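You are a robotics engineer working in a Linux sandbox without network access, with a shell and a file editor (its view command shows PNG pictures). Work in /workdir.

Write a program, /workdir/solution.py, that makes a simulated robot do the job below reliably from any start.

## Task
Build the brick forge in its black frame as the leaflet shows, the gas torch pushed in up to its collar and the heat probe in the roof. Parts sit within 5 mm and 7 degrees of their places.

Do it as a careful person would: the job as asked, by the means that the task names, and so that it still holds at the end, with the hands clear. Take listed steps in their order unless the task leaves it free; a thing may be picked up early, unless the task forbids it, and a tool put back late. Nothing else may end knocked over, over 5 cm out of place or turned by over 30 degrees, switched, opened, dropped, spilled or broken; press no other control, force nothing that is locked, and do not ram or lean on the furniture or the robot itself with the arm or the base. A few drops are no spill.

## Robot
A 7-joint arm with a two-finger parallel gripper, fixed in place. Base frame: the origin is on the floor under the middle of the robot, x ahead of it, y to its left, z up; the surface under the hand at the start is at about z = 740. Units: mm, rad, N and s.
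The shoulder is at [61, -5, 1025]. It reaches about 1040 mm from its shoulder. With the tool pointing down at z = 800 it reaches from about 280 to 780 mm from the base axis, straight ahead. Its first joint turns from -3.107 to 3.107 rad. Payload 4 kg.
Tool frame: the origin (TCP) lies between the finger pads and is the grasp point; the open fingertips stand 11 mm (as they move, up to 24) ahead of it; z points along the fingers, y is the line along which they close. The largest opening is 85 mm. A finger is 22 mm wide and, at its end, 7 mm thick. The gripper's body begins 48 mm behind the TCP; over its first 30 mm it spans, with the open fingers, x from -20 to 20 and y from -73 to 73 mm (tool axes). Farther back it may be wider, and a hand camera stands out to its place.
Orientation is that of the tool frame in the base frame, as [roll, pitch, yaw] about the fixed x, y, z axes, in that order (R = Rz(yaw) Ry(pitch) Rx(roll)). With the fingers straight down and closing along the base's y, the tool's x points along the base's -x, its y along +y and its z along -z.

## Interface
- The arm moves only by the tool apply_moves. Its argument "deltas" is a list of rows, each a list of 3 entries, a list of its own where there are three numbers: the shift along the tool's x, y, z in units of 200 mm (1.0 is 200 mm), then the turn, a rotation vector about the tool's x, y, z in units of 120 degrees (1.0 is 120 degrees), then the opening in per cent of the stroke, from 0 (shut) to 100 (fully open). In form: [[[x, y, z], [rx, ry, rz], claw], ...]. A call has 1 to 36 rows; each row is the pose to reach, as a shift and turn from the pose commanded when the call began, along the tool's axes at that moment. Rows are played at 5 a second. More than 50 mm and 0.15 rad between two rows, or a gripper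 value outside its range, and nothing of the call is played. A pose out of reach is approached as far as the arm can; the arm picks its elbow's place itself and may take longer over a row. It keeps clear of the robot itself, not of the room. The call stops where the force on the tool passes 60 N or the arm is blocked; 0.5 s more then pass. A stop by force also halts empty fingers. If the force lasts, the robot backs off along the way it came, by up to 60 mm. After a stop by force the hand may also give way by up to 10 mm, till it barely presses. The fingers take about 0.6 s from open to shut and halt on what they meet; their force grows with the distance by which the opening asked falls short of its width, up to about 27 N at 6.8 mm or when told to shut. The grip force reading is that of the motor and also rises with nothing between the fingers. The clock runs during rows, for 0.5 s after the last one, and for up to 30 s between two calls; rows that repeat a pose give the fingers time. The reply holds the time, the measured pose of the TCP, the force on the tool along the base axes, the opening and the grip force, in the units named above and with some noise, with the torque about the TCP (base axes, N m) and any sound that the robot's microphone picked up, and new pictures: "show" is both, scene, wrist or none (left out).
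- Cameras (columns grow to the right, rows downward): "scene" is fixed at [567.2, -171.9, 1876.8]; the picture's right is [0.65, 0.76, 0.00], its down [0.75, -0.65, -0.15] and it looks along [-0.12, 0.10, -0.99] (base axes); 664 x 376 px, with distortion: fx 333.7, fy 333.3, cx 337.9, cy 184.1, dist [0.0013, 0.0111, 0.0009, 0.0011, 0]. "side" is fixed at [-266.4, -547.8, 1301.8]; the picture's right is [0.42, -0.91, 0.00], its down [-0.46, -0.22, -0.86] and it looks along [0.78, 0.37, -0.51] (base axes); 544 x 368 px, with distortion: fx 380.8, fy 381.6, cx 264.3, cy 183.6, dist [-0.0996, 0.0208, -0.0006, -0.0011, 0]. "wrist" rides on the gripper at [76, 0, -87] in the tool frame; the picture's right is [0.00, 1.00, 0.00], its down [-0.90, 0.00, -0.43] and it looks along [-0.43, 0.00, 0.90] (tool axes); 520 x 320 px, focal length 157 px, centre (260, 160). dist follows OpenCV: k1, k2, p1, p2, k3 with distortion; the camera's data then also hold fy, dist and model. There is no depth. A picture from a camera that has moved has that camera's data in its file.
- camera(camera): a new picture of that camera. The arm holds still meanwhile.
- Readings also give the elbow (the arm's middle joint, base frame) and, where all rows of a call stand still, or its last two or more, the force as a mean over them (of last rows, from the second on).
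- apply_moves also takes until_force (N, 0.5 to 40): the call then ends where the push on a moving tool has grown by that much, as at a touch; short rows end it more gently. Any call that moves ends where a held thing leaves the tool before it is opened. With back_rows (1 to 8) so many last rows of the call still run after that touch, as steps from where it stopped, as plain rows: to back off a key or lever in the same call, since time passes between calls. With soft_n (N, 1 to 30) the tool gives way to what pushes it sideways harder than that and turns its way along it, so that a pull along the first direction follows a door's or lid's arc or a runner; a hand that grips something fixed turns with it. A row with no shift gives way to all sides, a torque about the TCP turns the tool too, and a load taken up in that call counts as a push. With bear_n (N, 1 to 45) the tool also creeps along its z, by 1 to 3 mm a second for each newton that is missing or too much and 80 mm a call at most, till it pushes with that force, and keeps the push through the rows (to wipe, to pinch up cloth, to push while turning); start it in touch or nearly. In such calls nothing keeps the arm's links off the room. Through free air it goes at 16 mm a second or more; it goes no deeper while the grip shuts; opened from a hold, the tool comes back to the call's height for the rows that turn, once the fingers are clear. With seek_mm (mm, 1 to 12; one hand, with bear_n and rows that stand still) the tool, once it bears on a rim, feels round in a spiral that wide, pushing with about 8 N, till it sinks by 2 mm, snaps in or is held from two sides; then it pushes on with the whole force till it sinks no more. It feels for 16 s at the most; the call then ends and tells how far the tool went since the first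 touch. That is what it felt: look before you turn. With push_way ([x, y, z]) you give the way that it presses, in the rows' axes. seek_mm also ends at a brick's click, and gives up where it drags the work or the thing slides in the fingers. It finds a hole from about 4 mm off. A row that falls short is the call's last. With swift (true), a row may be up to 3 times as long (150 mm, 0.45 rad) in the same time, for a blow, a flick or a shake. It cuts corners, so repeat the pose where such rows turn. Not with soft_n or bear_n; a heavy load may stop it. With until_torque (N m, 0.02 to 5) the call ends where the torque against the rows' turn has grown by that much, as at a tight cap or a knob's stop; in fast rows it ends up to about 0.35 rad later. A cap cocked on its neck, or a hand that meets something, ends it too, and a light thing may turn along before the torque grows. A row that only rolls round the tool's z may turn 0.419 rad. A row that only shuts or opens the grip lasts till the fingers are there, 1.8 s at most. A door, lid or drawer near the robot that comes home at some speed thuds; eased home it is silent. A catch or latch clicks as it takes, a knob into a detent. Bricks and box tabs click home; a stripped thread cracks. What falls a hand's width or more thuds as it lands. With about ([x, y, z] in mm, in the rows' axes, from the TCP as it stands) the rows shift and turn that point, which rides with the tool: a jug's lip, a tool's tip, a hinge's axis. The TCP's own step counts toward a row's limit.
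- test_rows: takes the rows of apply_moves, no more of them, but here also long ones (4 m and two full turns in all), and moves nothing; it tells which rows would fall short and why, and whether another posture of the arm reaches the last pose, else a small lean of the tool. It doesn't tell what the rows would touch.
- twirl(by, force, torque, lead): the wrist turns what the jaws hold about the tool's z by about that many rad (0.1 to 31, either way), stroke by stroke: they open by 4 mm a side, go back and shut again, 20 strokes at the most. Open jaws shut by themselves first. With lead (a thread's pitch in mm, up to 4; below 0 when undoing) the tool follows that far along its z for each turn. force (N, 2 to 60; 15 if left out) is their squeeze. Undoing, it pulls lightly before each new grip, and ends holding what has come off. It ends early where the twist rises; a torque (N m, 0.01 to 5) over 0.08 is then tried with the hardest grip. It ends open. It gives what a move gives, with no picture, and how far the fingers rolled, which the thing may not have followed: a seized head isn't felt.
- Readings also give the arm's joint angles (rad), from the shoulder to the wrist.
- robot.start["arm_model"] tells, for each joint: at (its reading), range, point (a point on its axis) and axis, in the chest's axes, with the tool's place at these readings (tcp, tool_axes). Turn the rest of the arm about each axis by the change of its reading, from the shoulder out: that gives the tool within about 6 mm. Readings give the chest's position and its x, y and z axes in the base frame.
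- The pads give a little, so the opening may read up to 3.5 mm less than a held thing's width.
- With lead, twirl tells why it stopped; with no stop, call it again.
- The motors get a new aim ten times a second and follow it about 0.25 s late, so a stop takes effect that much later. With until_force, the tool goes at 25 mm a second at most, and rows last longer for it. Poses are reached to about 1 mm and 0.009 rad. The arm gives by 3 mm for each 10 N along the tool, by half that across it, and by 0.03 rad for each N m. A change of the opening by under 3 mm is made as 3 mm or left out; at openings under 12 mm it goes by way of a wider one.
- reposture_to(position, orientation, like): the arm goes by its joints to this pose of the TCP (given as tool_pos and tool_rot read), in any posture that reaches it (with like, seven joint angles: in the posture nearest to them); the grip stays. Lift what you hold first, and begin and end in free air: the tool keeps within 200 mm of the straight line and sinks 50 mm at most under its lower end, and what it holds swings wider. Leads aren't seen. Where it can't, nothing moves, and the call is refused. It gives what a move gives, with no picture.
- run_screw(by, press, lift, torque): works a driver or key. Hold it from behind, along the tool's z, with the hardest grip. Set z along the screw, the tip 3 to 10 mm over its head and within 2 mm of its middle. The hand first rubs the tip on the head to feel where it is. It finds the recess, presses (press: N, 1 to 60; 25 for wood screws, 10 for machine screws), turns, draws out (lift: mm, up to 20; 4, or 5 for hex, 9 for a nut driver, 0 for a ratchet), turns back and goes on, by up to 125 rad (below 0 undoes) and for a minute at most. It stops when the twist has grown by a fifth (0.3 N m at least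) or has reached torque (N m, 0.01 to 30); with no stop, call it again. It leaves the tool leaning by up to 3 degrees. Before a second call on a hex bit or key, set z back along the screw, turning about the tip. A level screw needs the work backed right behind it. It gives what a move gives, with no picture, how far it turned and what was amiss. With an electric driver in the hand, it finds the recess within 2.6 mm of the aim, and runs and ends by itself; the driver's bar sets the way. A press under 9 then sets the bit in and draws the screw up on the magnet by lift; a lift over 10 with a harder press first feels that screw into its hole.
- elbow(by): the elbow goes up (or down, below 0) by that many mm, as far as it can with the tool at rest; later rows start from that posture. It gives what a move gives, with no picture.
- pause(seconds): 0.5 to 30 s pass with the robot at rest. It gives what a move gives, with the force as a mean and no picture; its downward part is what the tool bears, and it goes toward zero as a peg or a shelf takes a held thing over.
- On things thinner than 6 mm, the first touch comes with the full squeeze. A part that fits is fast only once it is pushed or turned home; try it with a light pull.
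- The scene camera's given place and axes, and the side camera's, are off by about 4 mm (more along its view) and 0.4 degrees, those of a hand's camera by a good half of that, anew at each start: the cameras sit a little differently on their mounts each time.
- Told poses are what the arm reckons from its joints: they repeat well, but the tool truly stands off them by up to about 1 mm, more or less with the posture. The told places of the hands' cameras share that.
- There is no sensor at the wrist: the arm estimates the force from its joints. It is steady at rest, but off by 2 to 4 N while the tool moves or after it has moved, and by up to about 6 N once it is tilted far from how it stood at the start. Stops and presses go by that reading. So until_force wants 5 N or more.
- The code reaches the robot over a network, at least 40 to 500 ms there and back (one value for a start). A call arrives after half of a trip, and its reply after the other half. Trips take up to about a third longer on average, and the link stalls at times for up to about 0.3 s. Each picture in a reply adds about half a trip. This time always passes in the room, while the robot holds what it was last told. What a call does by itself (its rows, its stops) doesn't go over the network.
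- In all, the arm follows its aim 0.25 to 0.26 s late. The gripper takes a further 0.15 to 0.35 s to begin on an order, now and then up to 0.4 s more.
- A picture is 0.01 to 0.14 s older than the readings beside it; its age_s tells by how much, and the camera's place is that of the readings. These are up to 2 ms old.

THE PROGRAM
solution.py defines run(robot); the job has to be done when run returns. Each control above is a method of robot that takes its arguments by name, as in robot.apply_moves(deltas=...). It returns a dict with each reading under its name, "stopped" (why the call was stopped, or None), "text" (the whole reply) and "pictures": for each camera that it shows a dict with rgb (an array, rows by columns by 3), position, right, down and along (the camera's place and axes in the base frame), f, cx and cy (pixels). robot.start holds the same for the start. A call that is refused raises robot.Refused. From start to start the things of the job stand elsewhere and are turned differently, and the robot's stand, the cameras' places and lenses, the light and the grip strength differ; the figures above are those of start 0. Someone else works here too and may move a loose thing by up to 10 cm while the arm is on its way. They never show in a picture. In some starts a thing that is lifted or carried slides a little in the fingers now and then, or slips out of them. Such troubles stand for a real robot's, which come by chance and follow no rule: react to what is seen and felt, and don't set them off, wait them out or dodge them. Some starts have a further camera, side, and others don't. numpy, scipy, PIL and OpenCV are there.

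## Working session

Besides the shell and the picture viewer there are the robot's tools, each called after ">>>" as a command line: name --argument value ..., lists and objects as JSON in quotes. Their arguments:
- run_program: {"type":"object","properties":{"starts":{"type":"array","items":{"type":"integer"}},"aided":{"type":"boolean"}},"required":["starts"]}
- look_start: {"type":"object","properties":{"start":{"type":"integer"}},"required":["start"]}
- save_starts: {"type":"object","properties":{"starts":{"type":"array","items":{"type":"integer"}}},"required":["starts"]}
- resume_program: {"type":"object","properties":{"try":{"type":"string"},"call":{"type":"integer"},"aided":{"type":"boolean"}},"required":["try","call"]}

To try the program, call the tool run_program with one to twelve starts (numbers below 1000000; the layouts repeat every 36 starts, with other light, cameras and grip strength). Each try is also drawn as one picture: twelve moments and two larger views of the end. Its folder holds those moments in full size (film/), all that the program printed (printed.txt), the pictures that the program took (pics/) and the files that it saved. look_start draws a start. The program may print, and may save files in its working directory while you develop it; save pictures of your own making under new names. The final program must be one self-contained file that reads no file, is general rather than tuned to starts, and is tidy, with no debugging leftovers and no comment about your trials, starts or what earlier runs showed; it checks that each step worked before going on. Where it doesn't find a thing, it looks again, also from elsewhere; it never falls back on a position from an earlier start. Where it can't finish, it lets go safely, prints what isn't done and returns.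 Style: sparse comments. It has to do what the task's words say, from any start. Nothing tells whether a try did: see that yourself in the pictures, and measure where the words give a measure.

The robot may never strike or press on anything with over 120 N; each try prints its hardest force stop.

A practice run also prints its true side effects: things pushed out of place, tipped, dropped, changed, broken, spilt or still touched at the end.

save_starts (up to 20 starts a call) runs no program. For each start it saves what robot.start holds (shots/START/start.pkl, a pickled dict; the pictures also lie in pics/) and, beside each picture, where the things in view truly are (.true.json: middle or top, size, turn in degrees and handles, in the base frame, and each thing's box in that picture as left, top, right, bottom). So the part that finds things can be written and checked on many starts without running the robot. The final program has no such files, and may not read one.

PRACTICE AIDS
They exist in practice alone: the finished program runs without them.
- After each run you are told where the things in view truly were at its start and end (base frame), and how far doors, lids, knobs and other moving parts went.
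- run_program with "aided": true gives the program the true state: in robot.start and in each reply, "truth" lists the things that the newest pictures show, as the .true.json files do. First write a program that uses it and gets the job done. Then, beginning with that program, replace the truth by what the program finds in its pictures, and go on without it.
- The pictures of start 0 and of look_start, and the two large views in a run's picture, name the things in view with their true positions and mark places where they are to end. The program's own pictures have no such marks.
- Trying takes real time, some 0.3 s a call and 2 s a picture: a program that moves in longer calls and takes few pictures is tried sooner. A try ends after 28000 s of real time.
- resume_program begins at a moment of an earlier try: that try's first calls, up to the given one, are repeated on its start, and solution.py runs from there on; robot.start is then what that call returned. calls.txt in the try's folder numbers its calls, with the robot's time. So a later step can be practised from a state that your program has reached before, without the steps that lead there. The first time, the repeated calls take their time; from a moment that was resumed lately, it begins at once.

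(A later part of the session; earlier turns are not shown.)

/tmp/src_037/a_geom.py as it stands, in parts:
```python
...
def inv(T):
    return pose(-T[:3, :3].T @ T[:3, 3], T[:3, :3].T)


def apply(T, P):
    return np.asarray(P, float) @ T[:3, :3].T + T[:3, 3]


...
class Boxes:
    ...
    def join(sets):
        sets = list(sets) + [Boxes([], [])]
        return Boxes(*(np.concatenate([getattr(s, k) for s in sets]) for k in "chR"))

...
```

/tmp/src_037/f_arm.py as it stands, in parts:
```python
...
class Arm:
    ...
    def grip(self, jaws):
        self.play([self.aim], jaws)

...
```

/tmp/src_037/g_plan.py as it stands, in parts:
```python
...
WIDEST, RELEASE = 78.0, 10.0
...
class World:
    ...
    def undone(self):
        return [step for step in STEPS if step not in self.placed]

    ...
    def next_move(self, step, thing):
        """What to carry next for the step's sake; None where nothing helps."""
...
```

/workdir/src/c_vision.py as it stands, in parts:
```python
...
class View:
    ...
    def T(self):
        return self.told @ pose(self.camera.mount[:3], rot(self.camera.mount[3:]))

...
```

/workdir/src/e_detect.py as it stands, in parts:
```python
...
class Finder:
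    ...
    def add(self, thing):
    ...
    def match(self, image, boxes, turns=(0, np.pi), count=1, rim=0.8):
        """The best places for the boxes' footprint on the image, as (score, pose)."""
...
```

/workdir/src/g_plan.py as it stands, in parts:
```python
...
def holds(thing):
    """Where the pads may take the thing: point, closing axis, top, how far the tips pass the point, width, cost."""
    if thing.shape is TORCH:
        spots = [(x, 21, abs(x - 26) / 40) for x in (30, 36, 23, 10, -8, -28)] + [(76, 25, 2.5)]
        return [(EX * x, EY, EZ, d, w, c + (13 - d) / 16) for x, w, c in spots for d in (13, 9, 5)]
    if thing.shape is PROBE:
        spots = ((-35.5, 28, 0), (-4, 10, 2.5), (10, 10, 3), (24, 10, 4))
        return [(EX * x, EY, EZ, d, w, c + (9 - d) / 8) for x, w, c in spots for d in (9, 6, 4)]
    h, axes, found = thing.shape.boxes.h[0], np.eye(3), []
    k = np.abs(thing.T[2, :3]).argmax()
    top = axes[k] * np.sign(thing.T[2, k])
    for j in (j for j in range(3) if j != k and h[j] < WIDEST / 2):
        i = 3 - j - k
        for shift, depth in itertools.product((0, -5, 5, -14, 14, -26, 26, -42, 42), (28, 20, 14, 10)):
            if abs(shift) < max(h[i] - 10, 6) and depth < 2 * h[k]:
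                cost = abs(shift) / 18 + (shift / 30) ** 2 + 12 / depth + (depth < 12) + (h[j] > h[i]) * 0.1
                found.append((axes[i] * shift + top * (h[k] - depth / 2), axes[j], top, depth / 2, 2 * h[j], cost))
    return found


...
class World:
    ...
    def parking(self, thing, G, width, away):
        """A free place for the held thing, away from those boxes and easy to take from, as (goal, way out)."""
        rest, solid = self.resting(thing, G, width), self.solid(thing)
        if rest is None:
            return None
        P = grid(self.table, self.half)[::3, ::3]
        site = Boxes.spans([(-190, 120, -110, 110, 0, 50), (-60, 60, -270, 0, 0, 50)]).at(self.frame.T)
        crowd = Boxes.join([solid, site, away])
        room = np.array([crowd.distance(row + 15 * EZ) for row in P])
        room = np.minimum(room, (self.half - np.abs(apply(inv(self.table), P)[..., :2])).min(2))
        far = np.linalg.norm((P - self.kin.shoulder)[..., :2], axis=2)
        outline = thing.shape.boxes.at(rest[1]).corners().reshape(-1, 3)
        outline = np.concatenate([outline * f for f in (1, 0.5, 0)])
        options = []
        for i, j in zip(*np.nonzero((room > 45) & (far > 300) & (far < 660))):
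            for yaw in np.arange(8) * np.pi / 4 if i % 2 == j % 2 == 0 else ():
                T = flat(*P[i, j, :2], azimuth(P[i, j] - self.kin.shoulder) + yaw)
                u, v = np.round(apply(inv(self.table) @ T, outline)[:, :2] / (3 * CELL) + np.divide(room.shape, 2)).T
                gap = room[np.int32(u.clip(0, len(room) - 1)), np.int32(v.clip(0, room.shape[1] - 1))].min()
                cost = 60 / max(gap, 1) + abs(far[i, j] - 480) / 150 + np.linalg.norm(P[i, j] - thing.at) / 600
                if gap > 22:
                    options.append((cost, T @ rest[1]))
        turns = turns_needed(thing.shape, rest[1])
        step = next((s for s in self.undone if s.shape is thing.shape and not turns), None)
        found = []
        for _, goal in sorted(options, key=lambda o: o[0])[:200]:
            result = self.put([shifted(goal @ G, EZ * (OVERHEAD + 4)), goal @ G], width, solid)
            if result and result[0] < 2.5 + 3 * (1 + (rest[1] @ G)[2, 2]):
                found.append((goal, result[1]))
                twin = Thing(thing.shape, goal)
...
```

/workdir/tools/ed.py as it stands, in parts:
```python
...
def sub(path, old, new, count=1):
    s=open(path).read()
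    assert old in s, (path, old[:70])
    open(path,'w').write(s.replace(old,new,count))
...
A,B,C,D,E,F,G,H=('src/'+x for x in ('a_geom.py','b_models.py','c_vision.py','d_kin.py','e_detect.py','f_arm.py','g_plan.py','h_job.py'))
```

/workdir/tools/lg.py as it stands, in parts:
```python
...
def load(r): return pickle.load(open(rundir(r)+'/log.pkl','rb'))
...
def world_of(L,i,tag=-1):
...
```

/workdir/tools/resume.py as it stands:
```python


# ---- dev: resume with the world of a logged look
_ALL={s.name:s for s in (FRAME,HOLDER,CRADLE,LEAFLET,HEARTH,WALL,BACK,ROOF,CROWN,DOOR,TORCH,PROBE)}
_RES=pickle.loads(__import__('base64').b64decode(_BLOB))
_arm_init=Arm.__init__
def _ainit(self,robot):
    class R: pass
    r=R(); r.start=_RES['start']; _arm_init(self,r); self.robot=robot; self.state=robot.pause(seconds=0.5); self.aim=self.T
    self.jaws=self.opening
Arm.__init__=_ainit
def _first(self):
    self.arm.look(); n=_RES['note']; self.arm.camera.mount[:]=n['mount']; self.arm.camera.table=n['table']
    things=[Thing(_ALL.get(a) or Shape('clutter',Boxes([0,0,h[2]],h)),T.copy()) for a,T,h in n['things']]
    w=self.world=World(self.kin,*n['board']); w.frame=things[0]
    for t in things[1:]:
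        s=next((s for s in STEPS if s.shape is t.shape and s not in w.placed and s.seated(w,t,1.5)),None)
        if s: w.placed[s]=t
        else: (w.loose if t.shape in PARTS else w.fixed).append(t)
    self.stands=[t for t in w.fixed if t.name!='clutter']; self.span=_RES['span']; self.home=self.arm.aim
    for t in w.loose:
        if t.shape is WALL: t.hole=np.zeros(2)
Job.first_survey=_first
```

View /tmp/s.png

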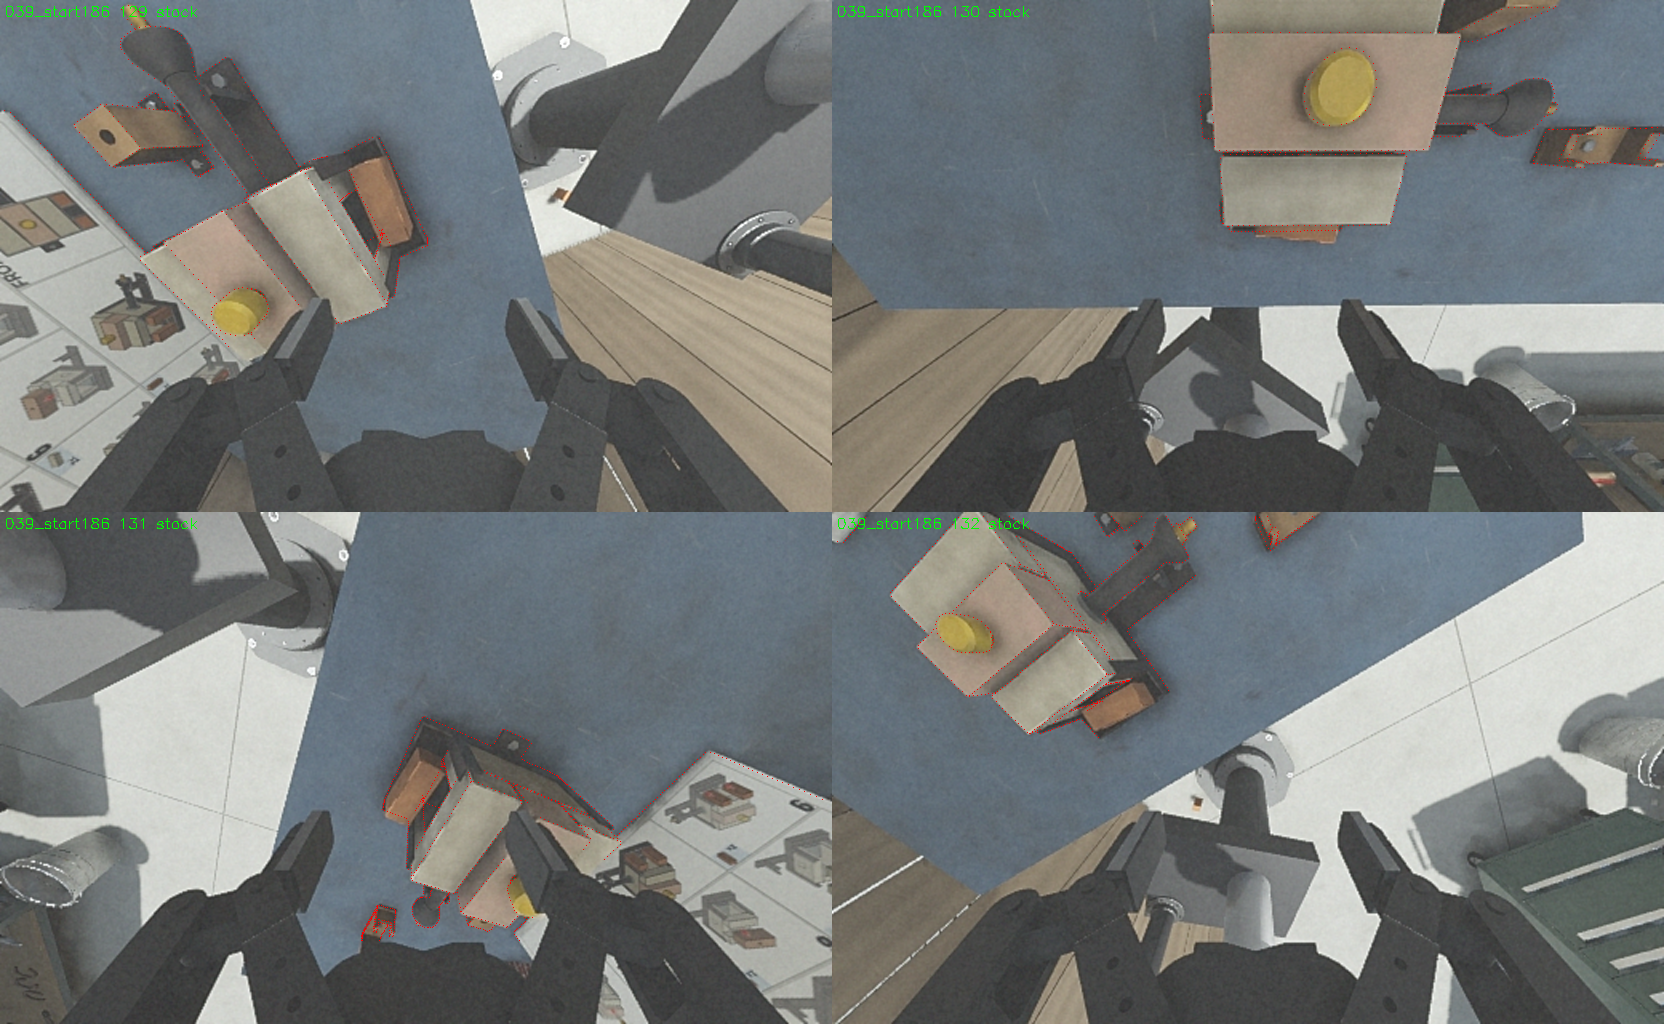

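```bash
cd /workdir/tools; cat > /tmp/t2.py <<'E'
from lg import *
import re,os
rows=[]
for d in sorted(glob.glob('/workdir/runs/0[2-3][0-9]_start*')):
    if not os.path.exists(d+'/offs.txt') or not os.path.exists(d+'/log.pkl'): continue
    dev=open(d+'/dev.txt').read().split('\n')
    if not any('slipped out' in l for l in dev): continue
    offs=open(d+'/offs.txt').read().split('\n')
    try: L=pickle.load(open(d+'/log.pkl','rb'))
    except Exception as e: continue
    board=next((n['board'] for p in L for n in p['notes'] if 'board' in n),None)
    if board is None: continue
    for k,l in enumerate(dev):
        m=re.match(r'TROUBLE the (.*) has slipped',l)
        if not m: continue
        name=m.group(1)
        t=re.match(r'\s*t(\d+) ',dev[k-1])
        if not t: continue
        o=[x for x in offs if x.startswith('t'+t.group(1)+' play') and 'held' in x]
        if not o: continue
        at=np.array(eval(re.search(r'at (\[.*?\])',o[-1]).group(1)))
        idx=[int(re.match(r'\s*#(\d+)',x).group(1)) for x in dev[:k] if re.match(r'\s*#(\d+)',x)][-1]
        nxt=next((x for x in dev[k+1:] if re.match(r'\s*#\d+ confirm '+name,x)),None)
        to=np.array(eval(re.search(r'(\[.*?\])',nxt).group(1))) if nxt else None
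        a=apply(inv(board[0]),at); edge=(board[1]-np.abs(a[:2]))
        rows.append((os.path.basename(d),name,at[2]-740,a[0]+board[1][0],None if to is None else np.hypot(*(to-at)[:2]),None if to is None else apply(inv(board[0]),to)[0]+board[1][0]))
for r in rows: print(r[0],r[1],*[None if x is None else round(float(x)) for x in r[2:]])
print(len(rows))
E
python3 - < /tmp/t2.py > /tmp/slips.txt; tail -1 /tmp/slips.txt; python3 - <<'E'
import numpy as np
R=[l.split() for l in open('/tmp/slips.txt')][:-1]
R=[(r[0],' '.join(r[1:-4]),*[np.nan if x=='None' else float(x) for x in r[-4:]]) for r in R]
seen=set();U=[]
for r in R:
    k=(r[0][4:],r[1],r[2]//10,r[3]//10)
    if k not in seen: seen.add(k);U.append(r)
print(len(U))
for r in sorted(U,key=lambda r:(r[1],r[2])): print(r[0],r[1],'h',r[2],'edge',r[3],'went',r[4],'edge after',r[5])
E
```

```text
79
79
038_start169 back brick h 111.0 edge 386.0 went 11.0 edge after 377.0
031_start38 back brick h 121.0 edge 91.0 went 15.0 edge after 88.0
035_start87 back brick h 123.0 edge 75.0 went 38.0 edge after 88.0
031_start38 back brick h 127.0 edge 155.0 went 42.0 edge after 116.0
035_start87 back brick h 127.0 edge 192.0 went 1.0 edge after 191.0
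034_start65 back brick h 143.0 edge 52.0 went 37.0 edge after 71.0
036_start94 back brick h 146.0 edge 397.0 went 25.0 edge after 422.0
037_start131 back brick h 146.0 edge 124.0 went 1.0 edge after 125.0
035_start96 back brick h 166.0 edge 220.0 went 90.0 edge after 130.0
035_start87 back brick h 167.0 edge 205.0 went 19.0 edge after 192.0
034_start65 back brick h 178.0 edge 324.0 went 26.0 edge after 314.0
037_start131 back brick h 190.0 edge 245.0 went 12.0 edge after 251.0
031_start38 back brick h 209.0 edge 111.0 went 3.0 edge after 114.0
031_start43 door brick h 128.0 edge 204.0 went 5.0 edge after 203.0
030_start5 door brick h 130.0 edge 136.0 went 118.0 edge after 19.0
039_start180 door brick h 135.0 edge 96.0 went 1.0 edge after 96.0
036_start131 door brick h 144.0 edge 366.0 went nan edge after nan
034_start65 door brick h 147.0 edge 46.0 went 2.0 edge after 47.0
030_start34 door brick h 151.0 edge 422.0 went 5.0 edge after 424.0
036_start116 door brick h 154.0 edge 132.0 went 15.0 edge after 147.0
039_start183 door brick h 169.0 edge 130.0 went 50.0 edge after 85.0
035_start86 door brick h 175.0 edge 135.0 went 7.0 edge after 128.0
031_start41 door brick h 193.0 edge 144.0 went 83.0 edge after 223.0
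039_start186 door brick h 197.0 edge 107.0 went 414.0 edge after 50.0
039_start186 door brick h 208.0 edge 129.0 went nan edge after nan
031_start41 door brick h 264.0 edge 78.0 went 17.0 edge after 65.0
039_start186 door brick h 264.0 edge 121.0 went 92.0 edge after 51.0
034_start39 door brick h 265.0 edge 189.0 went 135.0 edge after 118.0
034_start65 door brick h 269.0 edge 168.0 went 174.0 edge after 50.0
035_start96 door brick h 292.0 edge 333.0 went 67.0 edge after 266.0
039_start180 drilled roof brick h 109.0 edge 361.0 went 0.0 edge after 360.0
030_start4 drilled roof brick h 127.0 edge 393.0 went 6.0 edge after 399.0
036_start134 drilled roof brick h 148.0 edge 340.0 went 3.0 edge after 341.0
039_start180 drilled roof brick h 158.0 edge 355.0 went 2.0 edge after 356.0
031_start61 drilled roof brick h 159.0 edge 399.0 went 6.0 edge after 405.0
036_start116 drilled roof brick h 170.0 edge 361.0 went 113.0 edge after 335.0
039_start180 drilled roof brick h 200.0 edge 347.0 went 28.0 edge after 361.0
034_start39 gas torch h 124.0 edge 225.0 went 27.0 edge after 247.0
039_start198 gas torch h 128.0 edge 169.0 went 50.0 edge after 155.0
034_start63 gas torch h 133.0 edge 203.0 went 46.0 edge after 178.0
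039_start180 gas torch h 163.0 edge 239.0 went 36.0 edge after 275.0
034_start39 gas torch h 171.0 edge 206.0 went 17.0 edge after 222.0
039_start186 gas torch h 213.0 edge 215.0 went 18.0 edge after 216.0
039_start193 gas torch h 214.0 edge 349.0 went 131.0 edge after 312.0
039_start187 hearth slab h 85.0 edge 361.0 went 2.0 edge after 363.0
035_start96 hearth slab h 95.0 edge 298.0 went 1.0 edge after 299.0
031_start61 hearth slab h 103.0 edge 48.0 went 8.0 edge after 40.0
035_start71 hearth slab h 133.0 edge 242.0 went 3.0 edge after 244.0
039_start180 hearth slab h 133.0 edge 238.0 went 3.0 edge after 239.0
030_start34 hearth slab h 164.0 edge 283.0 went 2.0 edge after 282.0
035_start87 hearth slab h 164.0 edge 264.0 went 6.0 edge after 262.0
034_start69 hearth slab h 166.0 edge 272.0 went 21.0 edge after 272.0
036_start94 heat probe h 131.0 edge 301.0 went 150.0 edge after 391.0
039_start180 heat probe h 158.0 edge 314.0 went 87.0 edge after 311.0
039_start180 heat probe h 166.0 edge 251.0 went 86.0 edge after 307.0
038_start174 heat probe h 216.0 edge 193.0 went 85.0 edge after 184.0
035_start96 heat probe h 221.0 edge 80.0 went 67.0 edge after 147.0
035_start96 heat probe h 248.0 edge 106.0 went 75.0 edge after 180.0
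035_start93 heat probe h 265.0 edge 246.0 went 157.0 edge after 195.0
030_start31 heat probe h 341.0 edge 107.0 went 57.0 edge after 158.0
038_start169 roof brick h 78.0 edge 100.0 went 0.0 edge after 100.0
034_start71 roof brick h 106.0 edge 174.0 went 10.0 edge after 184.0
039_start180 roof brick h 117.0 edge 139.0 went 1.0 edge after 139.0
036_start110 roof brick h 133.0 edge 278.0 went 87.0 edge after 365.0
036_start94 roof brick h 134.0 edge 88.0 went 3.0 edge after 87.0
034_start65 roof brick h 146.0 edge 268.0 went 38.0 edge after 259.0
036_start116 roof brick h 155.0 edge 178.0 went 77.0 edge after 146.0
031_start43 roof brick h 163.0 edge 197.0 went 88.0 edge after 177.0
034_start69 roof brick h 167.0 edge 173.0 went 17.0 edge after 167.0
030_start4 wall brick h 122.0 edge 239.0 went 4.0 edge after 242.0
035_start86 wall brick h 133.0 edge 153.0 went 1.0 edge after 154.0
030_start34 wall brick h 142.0 edge 379.0 went 13.0 edge after 375.0
034_start71 wall brick h 142.0 edge 205.0 went 134.0 edge after 214.0
039_start186 wall brick h 144.0 edge 350.0 went 5.0 edge after 355.0
039_start178 wall brick h 149.0 edge 192.0 went 51.0 edge after 188.0
035_start96 wall brick h 166.0 edge 146.0 went 3.0 edge after 145.0
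034_start71 wall brick h 172.0 edge 209.0 went 6.0 edge after 205.0
039_start198 wall brick h 174.0 edge 274.0 went 83.0 edge after 340.0
036_start110 wall brick h 207.0 edge 110.0 went 3.0 edge after 112.0
```

```bash
cd /workdir/tools; cp -r ../src /tmp/src_039; cat ed.py; cat mkres.py; cat ../build.sh; grep -n "95[0-9]\.[0-9] s" ../runs/039_start186/calls.txt
```

```text
import re,os
os.chdir('/workdir')
def sub(path, old, new, count=1):
    s=open(path).read()
    assert old in s, (path, old[:70])
    open(path,'w').write(s.replace(old,new,count))
def method(path,name,new):
    s=open(path).read()
    m=re.search(r'    def %s\(self.*?(?=\n    def |\n    @|\n    # ---|\n\n\S|\Z)'%name,s,re.S)
    assert m,name
    open(path,'w').write(s[:m.start()]+new.strip('\n')+'\n'+s[m.end():])
def function(path,name,new):
    s=open(path).read()
    m=re.search(r'^def %s\(.*?(?=\n\n\S|\Z)'%name,s,re.S|re.M)
    assert m,name
    open(path,'w').write(s[:m.start()]+new.strip('\n')+'\n'+s[m.end():])
A,B,C,D,E,F,G,H=('src/'+x for x in ('a_geom.py','b_models.py','c_vision.py','d_kin.py','e_detect.py','f_arm.py','g_plan.py','h_job.py'))
"""mkres.py run look [extra code]: builds a solution.py that resumes with that look's world"""
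from lg import *
import base64,subprocess
r,i=sys.argv[1],int(sys.argv[2]); L=load(r); v,things,n=state(L,i)
s=rundir(r).split('start')[-1]; st=pickle.load(open(f'/workdir/shots/{s}/start.pkl','rb'))
class R: start=st
j=Job(R); span=j.table_span()
st=dict(st,pictures={'wrist':st['pictures']['wrist']})
subprocess.run(['/workdir/build.sh'])
open('/workdir/solution.py','a').write('\n_BLOB=%r\n'%base64.b64encode(pickle.dumps(dict(start=st,note=n,span=span)))+open('/workdir/tools/resume.py').read()+'\n'+(sys.argv[3] if len(sys.argv)>3 else ''))
cams=[l.split()[0] for l in open(rundir(r)+'/calls.txt') if 'camera' in l]; print('call',cams[i])
#!/bin/sh
cd /workdir
if [ "$1" = final ]; then cat src/[a-y]_*.py > solution.py; else cat src/[a-y]_*.py tools/dev.py > solution.py; fi
python3 -c "import solution"
531:531 951.0 s apply_moves
532:532 953.4 s apply_moves
533:533 956.5 s apply_moves
534:534 958.9 s apply_moves
```

```bash
cd /workdir; cat src/e_detect.py
```

```text
# ---------------------------------------------------------------- finding things

CELL = 3.0
CUBE = np.array(list(itertools.product((-1, 0, 1), repeat=3)))


def grid(T, half):
    x, y = np.meshgrid(*(np.arange(-int(h / CELL), int(h / CELL) + 1) * CELL for h in half), indexing="ij")
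    return apply(T, np.dstack([x, y, 0 * x]))


def face_points(half):
    """Points spread over the faces of a box, their normals, and the share of its surface that each stands for."""
    rows = []
    for k, sign in itertools.product(range(3), (-1, 1)):
        counts = [1 if j == k else 3 + int(h / 30) for j, h in enumerate(half)]
        for p in itertools.product(*((2 * np.arange(n) + 1.0) / n - 1 for n in counts)):
            normal = np.eye(3)[k] * sign
            rows.append([*(p + normal) * half, *normal, 1 / half[k] / np.prod(counts)])
    rows = np.array(rows)
    return rows[:, :3], rows[:, 3:6], rows[:, 6] / rows[:, 6].sum()


def find_table(views):
    """The table top's pose, x away from the robot, and its half sizes."""
    P = grid(flat(300, 0, 0), (900, 1200))[::2, ::2]
    votes = sum(ok * (v - 0.3) for v, ok in (view.sample(view.like("table"), P) for view in views))
    mask = cv2.morphologyEx(np.uint8(votes > 0.2), cv2.MORPH_OPEN, np.ones((3, 3)))
    count, labels, stats, _ = cv2.connectedComponentsWithStats(mask)
    if count < 2:
        raise Trouble("no table in sight")
    area = stats[1:, cv2.CC_STAT_AREA]
    top = P[np.isin(labels, 1 + np.nonzero(area > 0.1 * area.max())[0])]
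    centre, size, angle = cv2.minAreaRect(np.float32(top[:, :2]))
    yaw = np.radians(angle) + (size[0] > size[1]) * np.pi / 2
    return flat(*centre, yaw + np.pi * (np.dot(heading(yaw)[:2], centre) < 0)), np.sort(size) / 2


class Finder:
    """Finds things on a patch of the table in several views, leaving out what known things explain."""

    def __init__(self, views, T, half, known):
        self.views, self.T, self.half, self.P = views, T, half, grid(T, half)
        self.known, self.masks, self.pixels = [], [v.open for v in views], {}
        self.taken = np.pad(np.zeros(np.array(self.P.shape[:2]) - 8, bool), 4, constant_values=True)
        for thing in known:
            self.add(thing)

    def add(self, thing):
        self.known.append(thing)
        for k, view in enumerate(self.views):
            rest = view.uncovered(thing.boxes.grown(1.5), self.masks[k])
            if thing.shape.colour:
                unlike = cv2.dilate(view.like(thing.shape.colour), np.ones((2, 2))) < 0.15
                rest |= self.masks[k] & unlike
            self.masks[k] = rest
        near = np.linalg.norm(self.P[..., :2] - thing.at[:2], axis=2) < 260
        self.taken[near] |= thing.boxes.distance(self.P[near] + 3 * EZ) == 0
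        return thing

    def layer(self, k, image, z):
        if (k, z) not in self.pixels:
            uv, within = self.views[k].project(self.P + z * EZ)
            self.pixels[k, z] = np.float32(np.where(within[..., None], uv, -9))
        uv = self.pixels[k, z]
        return cv2.remap(image, uv, None, cv2.INTER_LINEAR), cv2.remap(self.masks[k], uv, None, cv2.INTER_NEAREST) > 0

    def columns(self, colour, top, levels=(), lit=True):
        """From 0 to 1, where the views agree on the colour at the top height and at all lower levels."""
        total = weight = 0
        for k, view in enumerate(self.views):
            value, counts = self.layer(k, view.like(colour, lit), top)
            for z in levels:
                lower, ok = self.layer(k, np.maximum(view.like(colour), 0.6 - view.like("table")), z)
                value = np.where(ok, np.minimum(value, lower), value)
            w = counts * (1.6 - value)
            total, weight = total + w * value, weight + w
        return np.float32(total / (weight + 0.1))

    def match(self, image, boxes, turns=(0, np.pi), count=1, rim=0.8):
        """The best places for the boxes' footprint on the image, as (score, pose)."""
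        reach = np.linalg.norm(boxes.corners()[..., :2], axis=2).max() + 9
        K = grid(np.eye(4), (reach, reach))
        d = boxes.grown(-1.5).distance(K + 2 * EZ).reshape(K.shape[:2])
        inside, ring = np.clip(1 - d / 3, 0, 1), (d > 3) & (d < 10)
        kernel = np.float32(inside / inside.sum() - rim * ring / ring.sum())
        best, angle = np.full(image.shape, -1, np.float32), np.zeros(image.shape)
        for yaw in np.arange(*turns, min(0.13, 5.5 / reach)):
            M = cv2.getRotationMatrix2D((len(K) // 2,) * 2, np.degrees(yaw), 1)
            score = cv2.filter2D(image, -1, cv2.warpAffine(kernel, M, kernel.shape), borderType=cv2.BORDER_CONSTANT)
            angle[score > best] = yaw
            best = np.maximum(best, score)
        found = []
        for _ in range(count):
            i = np.unravel_index(best.argmax(), best.shape)
            found.append((best[i], pose(self.P[i], self.T[:3, :3] @ rot(EZ * angle[i]))))
            best[np.linalg.norm(self.P - self.P[i], axis=2) < 0.6 * reach] = -1
        return found

    def settle(self, thing, tie=STANDING, reaches=(3, 2, 1.5)):
        fit([thing], [tie], self.views, self.known, reaches)
        return support(thing, self.views, self.known)

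    def fixture(self, shape, footprint, top, levels=(), turns=(0, np.pi), colour=None):
        image = self.columns(colour or shape.colour, top, levels, lit=False) * ~self.taken
        score, T = self.match(image, footprint, turns)[0]
        if score < 0.15:
            return None
        thing = Thing(shape, T)
        self.settle(thing, spread((4, 4, 0.02), (1e-4, 1e-4, 0.05)))
        return self.add(thing)

    def candidates(self, shape, rest, count):
        height = 2 * rest[2, 3]
        image = self.columns(shape.colour, height - 1, (2, height / 2)) * ~self.taken
        found = [(score, Thing(shape, T @ rest)) for score, T in self.match(image, shape.boxes.at(rest), count=count)]
        found = [(score, self.settle(thing), thing) for score, thing in found if score > 0.3]
        return [(score + 0.5 * edges, edges, thing) for score, edges, thing in found]

    def missing(self, shape):
        return PARTS[shape] - sum(t.shape is shape for t in self.known)

    def bricks(self, shape, attitudes=3, sure=0.0):
        """The missing bricks that rest on the table, upright or, with more attitudes, on any face."""
        options, found = [], []
        for rest in shape.rests[:attitudes]:
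            if sum(score > 1.0 for score, _, _ in options) < self.missing(shape):
                options += self.candidates(shape, rest, self.missing(shape) + 1)
        for score, edges, thing in sorted(options, key=lambda o: -o[0]):
            if score > 0.78 and edges > sure and self.missing(shape) and self.room_for(thing):
                found.append(self.add(thing))
        return found

    def anywhere(self, shape):
        if not shape.is_round:
            return self.tumbled(shape) or self.bricks(shape)
        return self.turned_part(shape)

    def evidence(self, colour):
        """For each view and pixel: how well a side fits there, how well a top does, and how far known things are."""
        solid, images = Boxes.join(t.boxes for t in self.known), []
        for view, mask in zip(self.views, self.masks):
            like, lit = view.like(colour), view.like(colour, True)
            side, top = np.where(mask, [1.6 * like, 0.7 * lit + 1.1 * like], [like, 0.5 * lit + 0.6 * like]) - 1
            images.append(np.dstack([side, top, view.depths(solid)]))
        return images

    def weigh(self, images, P):
        """For each view the evidence for a side and a top at the points, and the way to the camera."""
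        for view, image in zip(self.views, images):
            values, ok = view.sample(image, P)
            ray = view.T[:3, 3] - P
            far = np.linalg.norm(ray, axis=-1)
            ok &= far < values[..., 2] + 1
            yield values[..., 0] * ok, values[..., 1] * ok, ray / far[..., None]

    def tumbled(self, shape):
        """A brick in any attitude: random steps fit its faces to its colour, from where the views agree on that."""
        images, rng, half = self.evidence(shape.colour), np.random.default_rng(0), shape.boxes.h[0]
        lattice = self.P[::3, ::3, None] + np.arange(5, 190, 3 * CELL)[:, None] * EZ
        votes = sum(np.maximum(side, top) for side, top, _ in self.weigh(images, lattice))
        agreed, centres = ndimage.gaussian_filter(votes, 1.2), []
        for _ in range(3):
            peak = lattice.reshape(-1, 3)[agreed.argmax()]
            agreed[np.linalg.norm(lattice - peak, axis=-1) < 60] = -np.inf
            centres += [peak] * 16
        Q, N, area = face_points(half)
        c, R = np.array(centres), Rotation.from_quat(rng.normal(size=(len(centres), 4))).as_matrix()
        for size in np.geomspace(1, 0.05, 40):
            d = rng.normal(size=(16, len(c), 6)) * size * (np.arange(16) > 0)[:, None, None]
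            turns = Rotation.from_rotvec((d[..., 3:] * 0.006 * (half + 25)).reshape(-1, 3)).as_matrix()
            c, R = c + 13 * d[..., :3], R @ turns.reshape(16, -1, 3, 3)
            P, normals = c[..., None, :] + Q @ R.swapaxes(2, 3), N @ R.swapaxes(2, 3)
            up = np.clip((normals[..., 2] - 0.5) / 0.3, 0, 1)
            scores = sum((side + up * (top - side)) * np.maximum((normals * ray).sum(-1), 0)
                         for side, top, ray in self.weigh(images, P))
            scores = (scores - np.maximum(TABLE - P[..., 2], 0)) @ area
            chains = np.argsort(-scores.max(0))[:int(10 + 50 * size)]
            c, R = (x[scores.argmax(0)[chains], chains] for x in (c, R))
        return self.best_of([Thing(shape, pose(*start)) for start in zip(c, R)])

    def best_of(self, things):
        """Fits each of the guesses to the edges, and gives the best if it is good enough."""
        tries = [(self.settle(t, FREE, (4, 3, 2, 1.5, 1.5)) + 0.3 * agreement(t, self.views, self.known), t)
                 for t in things]
        score, thing = max((t for t in tries if self.room_for(t[1])), key=lambda t: t[0], default=(0, None))
        return [self.add(thing)] if score > 0.92 else []

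    def room_for(self, thing):
        """Whether the thing can lie there: over the table, in nothing else, and not in mid-air."""
        gap = thing.boxes.gap(Boxes.join(t.boxes for t in self.known))
        over = (np.abs(apply(inv(self.T), thing.at)[:2]) < self.half).all()
        return over and gap > -5 and (gap < 5 or thing.boxes.corners()[..., 2].min() < TABLE + 60)

    def marks(self, shape, centres, ways):
        """How well the colours along a turned shape match the views, for each of its centres and ways."""
        total = 0
        for colour, xs, side, weight in shape.marks:
            P = centres[:, None] + ways[:, None] * np.array(xs)[:, None]
            if side:
                beside = side * unit(np.cross(EZ, ways))[:, None]
                P = np.concatenate([P + beside, P - beside], 1)
            seen = [v.sample(v.like(colour), P, mask) for v, mask in zip(self.views, self.masks)]
            value, count = sum((v * ok).sum(1) for v, ok in seen), sum(ok.sum(1) for _, ok in seen)
            total = total + weight * (value + 0.2 * len(xs)) / (count + 0.5 * len(xs))
        return total

    def turned_part(self, shape):
        """The torch or the probe, in any attitude: first its bright end, then the way it points."""
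        colour, xs = shape.marks[0][:2]
        disc = Boxes([0, 0, 0], [11, 11, 9])
        inner = cv2.erode(np.ones(self.taken.shape, np.uint8), np.ones((21, 21)), borderValue=0)
        ends = [(score, T[:3, 3] + z * EZ) for z in (13, 20, 28, 36, 45, 56, 70, 85, 108, 140, 162)
                for score, T in self.match(self.columns(colour, z, lit=False) * inner, disc, (0, 0.1), 4, 1.6)]
        ways = np.array([heading(a) * np.cos(b) + EZ * np.sin(b) for a in np.arange(0, 6.28, 0.07)
                         for b in (*np.arange(-0.6, 0.61, 0.1), -1.0, -1.5)])
        x, r = shape.profile.T
        tries = []
        for _, p in sorted(ends, key=lambda e: -e[0])[:16]:
            centres = p - ways * np.mean(xs)
            above = (centres[:, 2:] + ways[:, 2:] * x - np.sqrt(1 - ways[:, 2:] ** 2) * r).min(1) > TABLE - 7
            if above.any():
                scores = self.marks(shape, centres[above], ways[above])
                way = ways[above][scores.argmax()]
                T = facing(p - way * np.mean(xs), np.cross(way, np.cross(EZ, way)), way)
                tries.append((scores.max(), Thing(shape, T)))
        tries = [(score + edges, thing) for score, guess in sorted(tries, key=lambda t: -t[0])[:3] if score > 0.45
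                 for edges, thing in self.attitudes(guess) if edges > 0.45]
        score, thing = max(tries, key=lambda t: t[0], default=(0, None))
        return [self.add(thing)] if score > 1.15 else []

    def attitudes(self, thing):
        """The turned thing fitted freely, and as it rests on the table, which is likelier where nothing props it."""
        yield self.settle(thing, spread(5.0, 0.1)), thing
        twin = Thing(thing.shape, flat(*thing.at[:2], azimuth(thing.T[:3, 0])) @ thing.shape.rests[0])
        edges = self.settle(twin, spread((5, 5, 0.02), (1e-4, 1e-4, 0.1)), (4, 3, 2, 1.5))
        yield edges + 0.1 * (twin.boxes.gap(Boxes.join(t.boxes for t in self.known)) > 2), twin

    def cradle(self, torch):
        """The torch's stand; a torch that lies level and high beside the frame hides it."""
        if torch and abs(torch.at[2] - TABLE - CRADLED) < 7 and abs(torch.T[2, 0]) < 0.1:
            thing = Thing(CRADLE, flat(*apply(torch.T, 2 * EX)[:2], azimuth(torch.T[:3, 0]) + np.pi / 2))
            if self.room_for(thing):
                return self.add(thing)
        return self.fixture(CRADLE, CRADLE.boxes, 8)

    def leftovers(self):
        """Whatever else lies on the table, as rough boxes."""
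        total = weight = 0
        for k, view in enumerate(self.views):
            for z in (2, 13):
                value, ok = self.layer(k, view.like("table"), z)
                total, weight = total + value * ok, weight + ok
        mask = np.uint8((total < 0.12 * weight) & (weight >= 2) & ~self.taken)
        count, labels = cv2.connectedComponents(cv2.morphologyEx(mask, cv2.MORPH_OPEN, np.ones((8, 8))))
        found = []
        for k in range(1, count):
            centre, size, angle = cv2.minAreaRect(np.float32(self.P[labels == k][:, :2]))
            white = self.columns("steel", 13, lit=False)[labels == k].mean() > 0.4
            height = 70 if white else 36
            shape = Shape("clutter", Boxes([0, 0, height / 2], [size[0] / 2 + 2, size[1] / 2 + 2, height / 2]))
            found.append(Thing(shape, flat(*centre, np.radians(angle))))
        return found


def slide(thing, views, scene):
    """A brick's long edges fit wherever it lies along them, so one that fits poorly is tried at other such places."""
    axis, others = thing.T[:3, thing.shape.boxes.h[0].argmax()], [t for t in scene if t is not thing]
    before = support(thing, views, others)
    if thing.shape.is_round or abs(axis[2]) > 0.1 or not 0 < before < 0.87:
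        return
    twins = [Thing(thing.shape, shifted(thing.T, d * axis)) for d in range(-60, 61, 2) if abs(d) > 4]
    twin = max(twins, key=lambda t: np.dot(edge_count(t, views, others), (2, -1)))
    fit([twin], [spread((1, 1, 0.1), (1e-3, 1e-3, 0.01))], views, others, (2, 1.5))
    if support(twin, views, others) > max(before + 0.1, 0.7):
        thing.T, thing.hole = twin.T, np.zeros(2)


def hole_signs(thing, axis, radius, views, scene):
    """How unlike their surroundings the middles of the two faces across the axis look, times a weight; that weight."""
    others = Boxes.join(t.boxes for t in scene if t is not thing)
    circle = np.roll([(0, np.cos(a), np.sin(a)) for a in np.arange(12) * np.pi / 6], axis, 1)
    total = np.zeros(2)
    for view in views:
        eye = apply(inv(thing.T), view.T[:3, 3])
        face = np.eye(3)[axis] * np.sign(eye) * thing.shape.boxes.h[0]
        weight = unit(eye - face)[axis] * np.sign(eye[axis]) - 0.1
        P = apply(thing.T, face + np.concatenate([circle * r for r in (0.3 * radius, 0.6 * radius, radius + 9)]))
        tone, ok = view.sample(view.tone, P)
        if weight > 0 and ok.all() and not others.hide(view.T[:3, 3], P).any():
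            total += weight * np.array([np.abs(tone[:24] - np.median(tone[24:], 0))[:, :2].sum(1).mean(), 1])
    return total


def note_holes(thing, views, scene):
    """Gathers the signs of a wall's hole, and rolls the square roof brick so that its z axis follows its hole."""
    if thing.shape is WALL:
        thing.hole = thing.hole + hole_signs(thing, 1, 13.5, views, scene)
    elif thing.shape is CROWN:
        x, z = (hole_signs(thing, axis, 6, views, scene) for axis in (0, 2))
        if (x[0] - 0.1 * x[1]) - (z[0] - 0.1 * z[1]) > 0.02:
            thing.T = thing.T @ pose(R=rot(EY * np.pi / 2))


def shows_through(thing, views, scene):
    """Whether the views show the edges of neighbours that the thing would hide if it were there."""
    others, good, total = [t for t in scene if t is not thing], 0, 0
    for other in (t for t in others if t.shape.colour and np.linalg.norm(t.at - thing.at) < 160):
        screen = Boxes.join(t.boxes for t in others if t is not other).grown(-0.3)
        for view in views:
            P, D, N = view.seen(other, screen)
            hidden = thing.boxes.grown(-4).hide(view.T[:3, 3], P)
            good, total = good + view.on_edges(P[hidden], D[hidden], N[hidden]), total + hidden.sum()
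    return good > 0.55 * (total + 15 * len(views))


def stays(thing, views, scene):
    """Whether the views show the thing where it was."""
    twin, others = Thing(thing.shape, thing.T), [t for t in scene if t is not thing]
    fit([twin], [spread(1.0, 0.01)], views, others, (2, 1.5))
    return support(twin, views, others) + 0.3 * agreement(twin, views, others) > 0.88 \
        and not shows_through(twin, views, others)


def agreement(thing, views, scene, credit=0):
    """The share of the thing's inside in sight that has its colours; so many points are taken on credit."""
    if not thing.shape.is_round:
        marks = [(thing.shape.colour, CUBE * (thing.shape.boxes.h[0] - 4))]
    else:
        marks = [(colour, np.outer(xs, EX)) for colour, xs, side, _ in thing.shape.marks if not side]
    others = Boxes.join(t.boxes for t in scene if t is not thing)
    good = total = credit
    for view, (colour, P) in itertools.product(views, marks):
        P = apply(thing.T, P)
        value, ok = view.sample(np.maximum(view.like(colour), 0.6 - view.like("table")), P)
        ok &= ~others.hide(view.T[:3, 3], P)
        good, total = good + value[ok].sum(), total + ok.sum()
    return good / (total + 0.5)


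def track_held(thing, pads, view, scene):
    """Fits a held thing anew; tells whether it could be made out. The pads' x axis points down, z is their normal.

    Sliding down is the likeliest change. Swivelling, sliding sideways and a brick's reaching into something else
    need more of the picture to speak for them."""
    guess, solid = thing.T, Boxes.join(t.boxes for t in scene if t is not thing).grown(-0.3)

    def trial(down, aside=0, angle=0, play=(0.6, 0.4, 0.03), reaches=()):
        thing.T = pads @ pose((down, aside, 0), rot(EZ * angle)) @ inv(pads) @ guess
        tie = spread((*play[:2], 0.4), (0.005, 0.005, play[2]), pads[:3, :3], pads[:3, 3] - thing.at)
        fit([thing], [tie], [view], scene, reaches)
        misses = view.misses(*view.seen(thing, solid))
        D = inv(pads) @ thing.T @ inv(guess) @ pads
        change = np.array([*D[:2, 3], rotvec(D[:3, :3])[2]]) / (1.5, 1.0, 0.04)
        score = np.interp(misses, (0.8, 2.2), (0.25, -0.375)).sum() - np.log(1 + change ** 2) @ (0.8, 2.5, 2.5)
        score += 0 if thing.shape.is_round else np.clip(thing.boxes.gap(solid) + 1.7, -6, 0)
        gripped = thing.boxes.distance(pads[:3, 3])[0] < (7 if thing.shape.is_round else 14)
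        return (score, (misses < 1).sum() / (len(misses) + 3), thing.T) if gripped else (-np.inf, 0, thing.T)

    slides = sorted(range(-3, 20), key=lambda down: -trial(down)[0])[:2]
    tries = [trial(down, reaches=(3, 2, 1.5, 1.5)) for down in {0, *slides}]
    tries += [trial(slides[0], play=(3, 3, 0.1), reaches=(6, 4, 2, 1.5))]
    half = np.abs(thing.shape.boxes.corners() @ guess[:3, :3].T @ pads[:3, 1]).max()
    sideways = max(np.outer(np.arange(6, half + 9, 1.5), (1, -1)).ravel(), key=lambda aside: trial(0, aside)[0])
    tries += [trial(0, sideways, play=(1, 2, 0.03), reaches=(3, 2, 1.5, 1.5))]
    offsets = ((0, 0), (9, 0), (18, 0), (0, 9), (0, -9), (0, 24), (0, -24))
    for angle, offset in itertools.product((0, 0.15, -0.15, 0.35, -0.35), offsets):
        if max(tries, key=lambda t: t[0])[1] < 0.75:
            tries.append(trial(*offset, angle, (6, 6, 0.2), (12, 8, 5, 3, 2, 1.5)))
    _, share, thing.T = max(tries, key=lambda t: t[0])
    seen = share > 0.5 and share / 2 + agreement(thing, [view], scene, 3) > (0.75 if thing.shape.is_round else 0.9)
    thing.T = thing.T if seen else guess
    return seen


def strange_spots(view, about, world):
    """Where the view shows, near the point, something on the table that no known thing explains."""
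    P = grid(flat(*about[:2], 0), (135, 135))
    mask = view.uncovered(Boxes.join(t.boxes for t in world.things).grown(6), view.open)
    value, ok = view.sample(view.like("table"), P, mask)
    ok &= (np.abs(apply(inv(world.table), P)[..., :2]) < world.half - 20).all(2)
    odd = cv2.morphologyEx(np.uint8(ok & (value < 0.1)), cv2.MORPH_OPEN, np.ones((4, 4)))
    count, labels, stats, _ = cv2.connectedComponentsWithStats(odd)
    return [P[labels == k].mean(0) for k in range(1, count) if stats[k, cv2.CC_STAT_AREA] > 50]
```

```bash
cd /workdir/tools; cat > /tmp/e1.py <<'E'
from ed import *
sub(G,"for j in (j for j in range(3) if j != k and h[j] < WIDEST / 2):","for j in (j for j in range(3) if j != k and h[j] < 42):")
sub(G,"""        room = np.minimum(room, (self.half - np.abs(apply(inv(self.table), P)[..., :2])).min(2))
""","""        edge = (self.half - np.abs(apply(inv(self.table), P)[..., :2])).min(2)
        room = np.minimum(room, edge)
""")
sub(G,"options.append((cost, T @ rest[1]))","options.append((cost + 120 / edge[i, j], T @ rest[1]))")
E
python3 - < /tmp/e1.py; cd ..; ./build.sh; cd tools; cat > /tmp/t1.py <<'E'
from lg import *
import time
L=load('039_start186')
w,v,held,n=world_of(L,160)
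door=w.loose[0]; step=w.undone[0]; print(step.name)
t=time.time(); m=w.next_move(step,door); print(m, time.time()-t)
if m and isinstance(m,Move): print(m.grip.width,m.grip.opening,m.grip.G.round(2),m.grip.T[:3,2],m.grip.cost)
E
python3 - < /tmp/t1.py; cat sv.py | head -20; cat resume.py
```

```text
left door
Move(thing=<lib.Thing object at 0x7f1196d45e50>, grip=<lib.Grip object at 0x7f117d471370>, step=None, away=<lib.Boxes object at 0x7f117d6cf410>) 24.50985288619995
82.0 85 [[  0.97  -0.     0.24  -6.21]
 [ -0.24   0.     0.97 -17.93]
 [ -0.    -1.     0.    -0.  ]
 [ -0.    -0.     0.     1.  ]] [ 0.14201771  0.1236477  -0.9821111 ] 1.3163651082270353
from lib import *
import sys
def survey(s):
    f=sorted(glob.glob(f'/workdir/runs/*_start{s}/survey.pkl'))[-1]
    return pickle.load(open(f,'rb'))
SH={'hearth slab':HEARTH,'plain wall brick':WALL,'drilled wall brick':WALL,'back brick':BACK,'roof brick':ROOF,'door brick':DOOR,'drilled roof brick':CROWN}
def true_things(tr):
    out=[]
    for t in tr:
        if t['name'] in SH:
            c=t['centre']; th=Thing(SH[t['name']],pose(c,rot(EZ*np.radians(t['yaw']+90)))); th.tname=t['name']; out.append(th)
    return out
def views(s):
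    cam=Camera(); V=[View(p,cam,p['tool'],min(85,p['opening'])) for p in survey(s)]
    a,r=np.meshgrid(np.linspace(-2,2,140),np.linspace(350,800,40))
    cam.learn_table(V,np.stack([r*np.cos(a),r*np.sin(a),740+0*r],-1))
    return V
HAVE=sorted({int(f.split('start')[1].split('/')[0]) for f in glob.glob('/workdir/runs/*/survey.pkl')})
def overlay(v,things,z=1.5,col=(255,0,0)):
    im=cv2.resize(np.uint8(v.rgb),None,fx=z,fy=z,interpolation=cv2.INTER_CUBIC)


# ---- dev: resume with the world of a logged look
_ALL={s.name:s for s in (FRAME,HOLDER,CRADLE,LEAFLET,HEARTH,WALL,BACK,ROOF,CROWN,DOOR,TORCH,PROBE)}
_RES=pickle.loads(__import__('base64').b64decode(_BLOB))
_arm_init=Arm.__init__
def _ainit(self,robot):
    class R: pass
    r=R(); r.start=_RES['start']; _arm_init(self,r); self.robot=robot; self.state=robot.pause(seconds=0.5); self.aim=self.T
    self.jaws=self.opening
Arm.__init__=_ainit
def _first(self):
    self.arm.look(); n=_RES['note']; self.arm.camera.mount[:]=n['mount']; self.arm.camera.table=n['table']
    things=[Thing(_ALL.get(a) or Shape('clutter',Boxes([0,0,h[2]],h)),T.copy()) for a,T,h in n['things']]
    w=self.world=World(self.kin,*n['board']); w.frame=things[0]
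    for t in things[1:]:
        s=next((s for s in STEPS if s.shape is t.shape and s not in w.placed and s.seated(w,t,1.5)),None)
        if s: w.placed[s]=t
        else: (w.loose if t.shape in PARTS else w.fixed).append(t)
    self.stands=[t for t in w.fixed if t.name!='clutter']; self.span=_RES['span']; self.home=self.arm.aim
    for t in w.loose:
        if t.shape is WALL: t.hole=np.zeros(2)
Job.first_survey=_first
```

```bash
cd /workdir/tools; ls ../shots | tr '\n' ' '; ls ../shots/186 2>/dev/null
```

```text
0 1 10 11 12 13 14 15 16 17 18 19 2 20 21 22 23 24 25 26 27 28 29 3 30 31 32 33 34 35 4 5 6 7 8 9 
```

>>> save_starts --starts '[186]'

```text
shots/186: start.pkl, pics/000_scene.true.json, pics/000_wrist.true.json, pics/000_side.true.json
```

```bash
cd /workdir/tools; python3 - 039_start186 146 < mkres.py
```

```text
call 598
```

>>> resume_program --try "039_start186" --call 598 --aided true

```text
start 186: the program ran to its end; ended at 1801 s after 401 calls; force stops 0; side effects: door brick on the floor; picture: runs/041_start186/film.png
truly, at the start (base frame, mm): hearth slab middle [214.0, 725.0, 751.0], turned -65.0 degrees; plain wall brick middle [413.0, 575.0, 778.0], turned -13.0 degrees; drilled wall brick middle [304.0, 659.0, 778.0], turned -27.0 degrees; back brick middle [370.0, 189.0, 770.0], turned -37.0 degrees; roof brick middle [216.0, 505.0, 756.0], turned -85.0 degrees; door brick middle [268.0, 357.0, 781.0], turned 92.0 degrees; roof brick middle [667.0, -74.0, 756.0], turned -148.0 degrees; door brick middle [481.0, 59.0, 781.0], turned 1.0 degrees; drilled roof brick middle [605.0, 419.0, 766.0], turned 119.0 degrees; gas torch middle [679.0, 92.0, 776.0], turned -45.0 degrees; heat probe middle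 [504.0, 164.0, 750.0], turned -71.0 degrees
truly, at the end (base frame, mm): hearth slab middle [471.0, 344.0, 765.0], turned -45.0 degrees; plain wall brick middle [438.0, 376.0, 798.0], turned -45.0 degrees; drilled wall brick middle [502.0, 312.0, 798.0], turned -45.0 degrees; back brick middle [513.0, 386.0, 806.0], turned -45.0 degrees; roof brick middle [507.0, 381.0, 852.0], turned 135.0 degrees; door brick middle [-221.0, 197.0, 41.0], turned 87.0 degrees; roof brick middle [433.0, 306.0, 852.0], turned -46.0 degrees; door brick middle [373.0, 304.0, 795.0], turned 135.0 degrees; drilled roof brick middle [470.0, 343.0, 862.0], turned -46.0 degrees; gas torch middle [556.0, 258.0, 798.0], turned -45.0 degrees; heat probe middle [469.0, 344.0, 868.0], turned 13.0 degrees
left door: the door brick is not between the fingers as it should be
right door: the right door is not in sight
right door: the right door is not in sight
right door: the right door is not in sight
right door: the right door is not in sight
right door: the right door is not in sight
right door: the right door is not in sight
right door: the right door is not in sight
stopped: the right door could not be placed
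not done: right door
```

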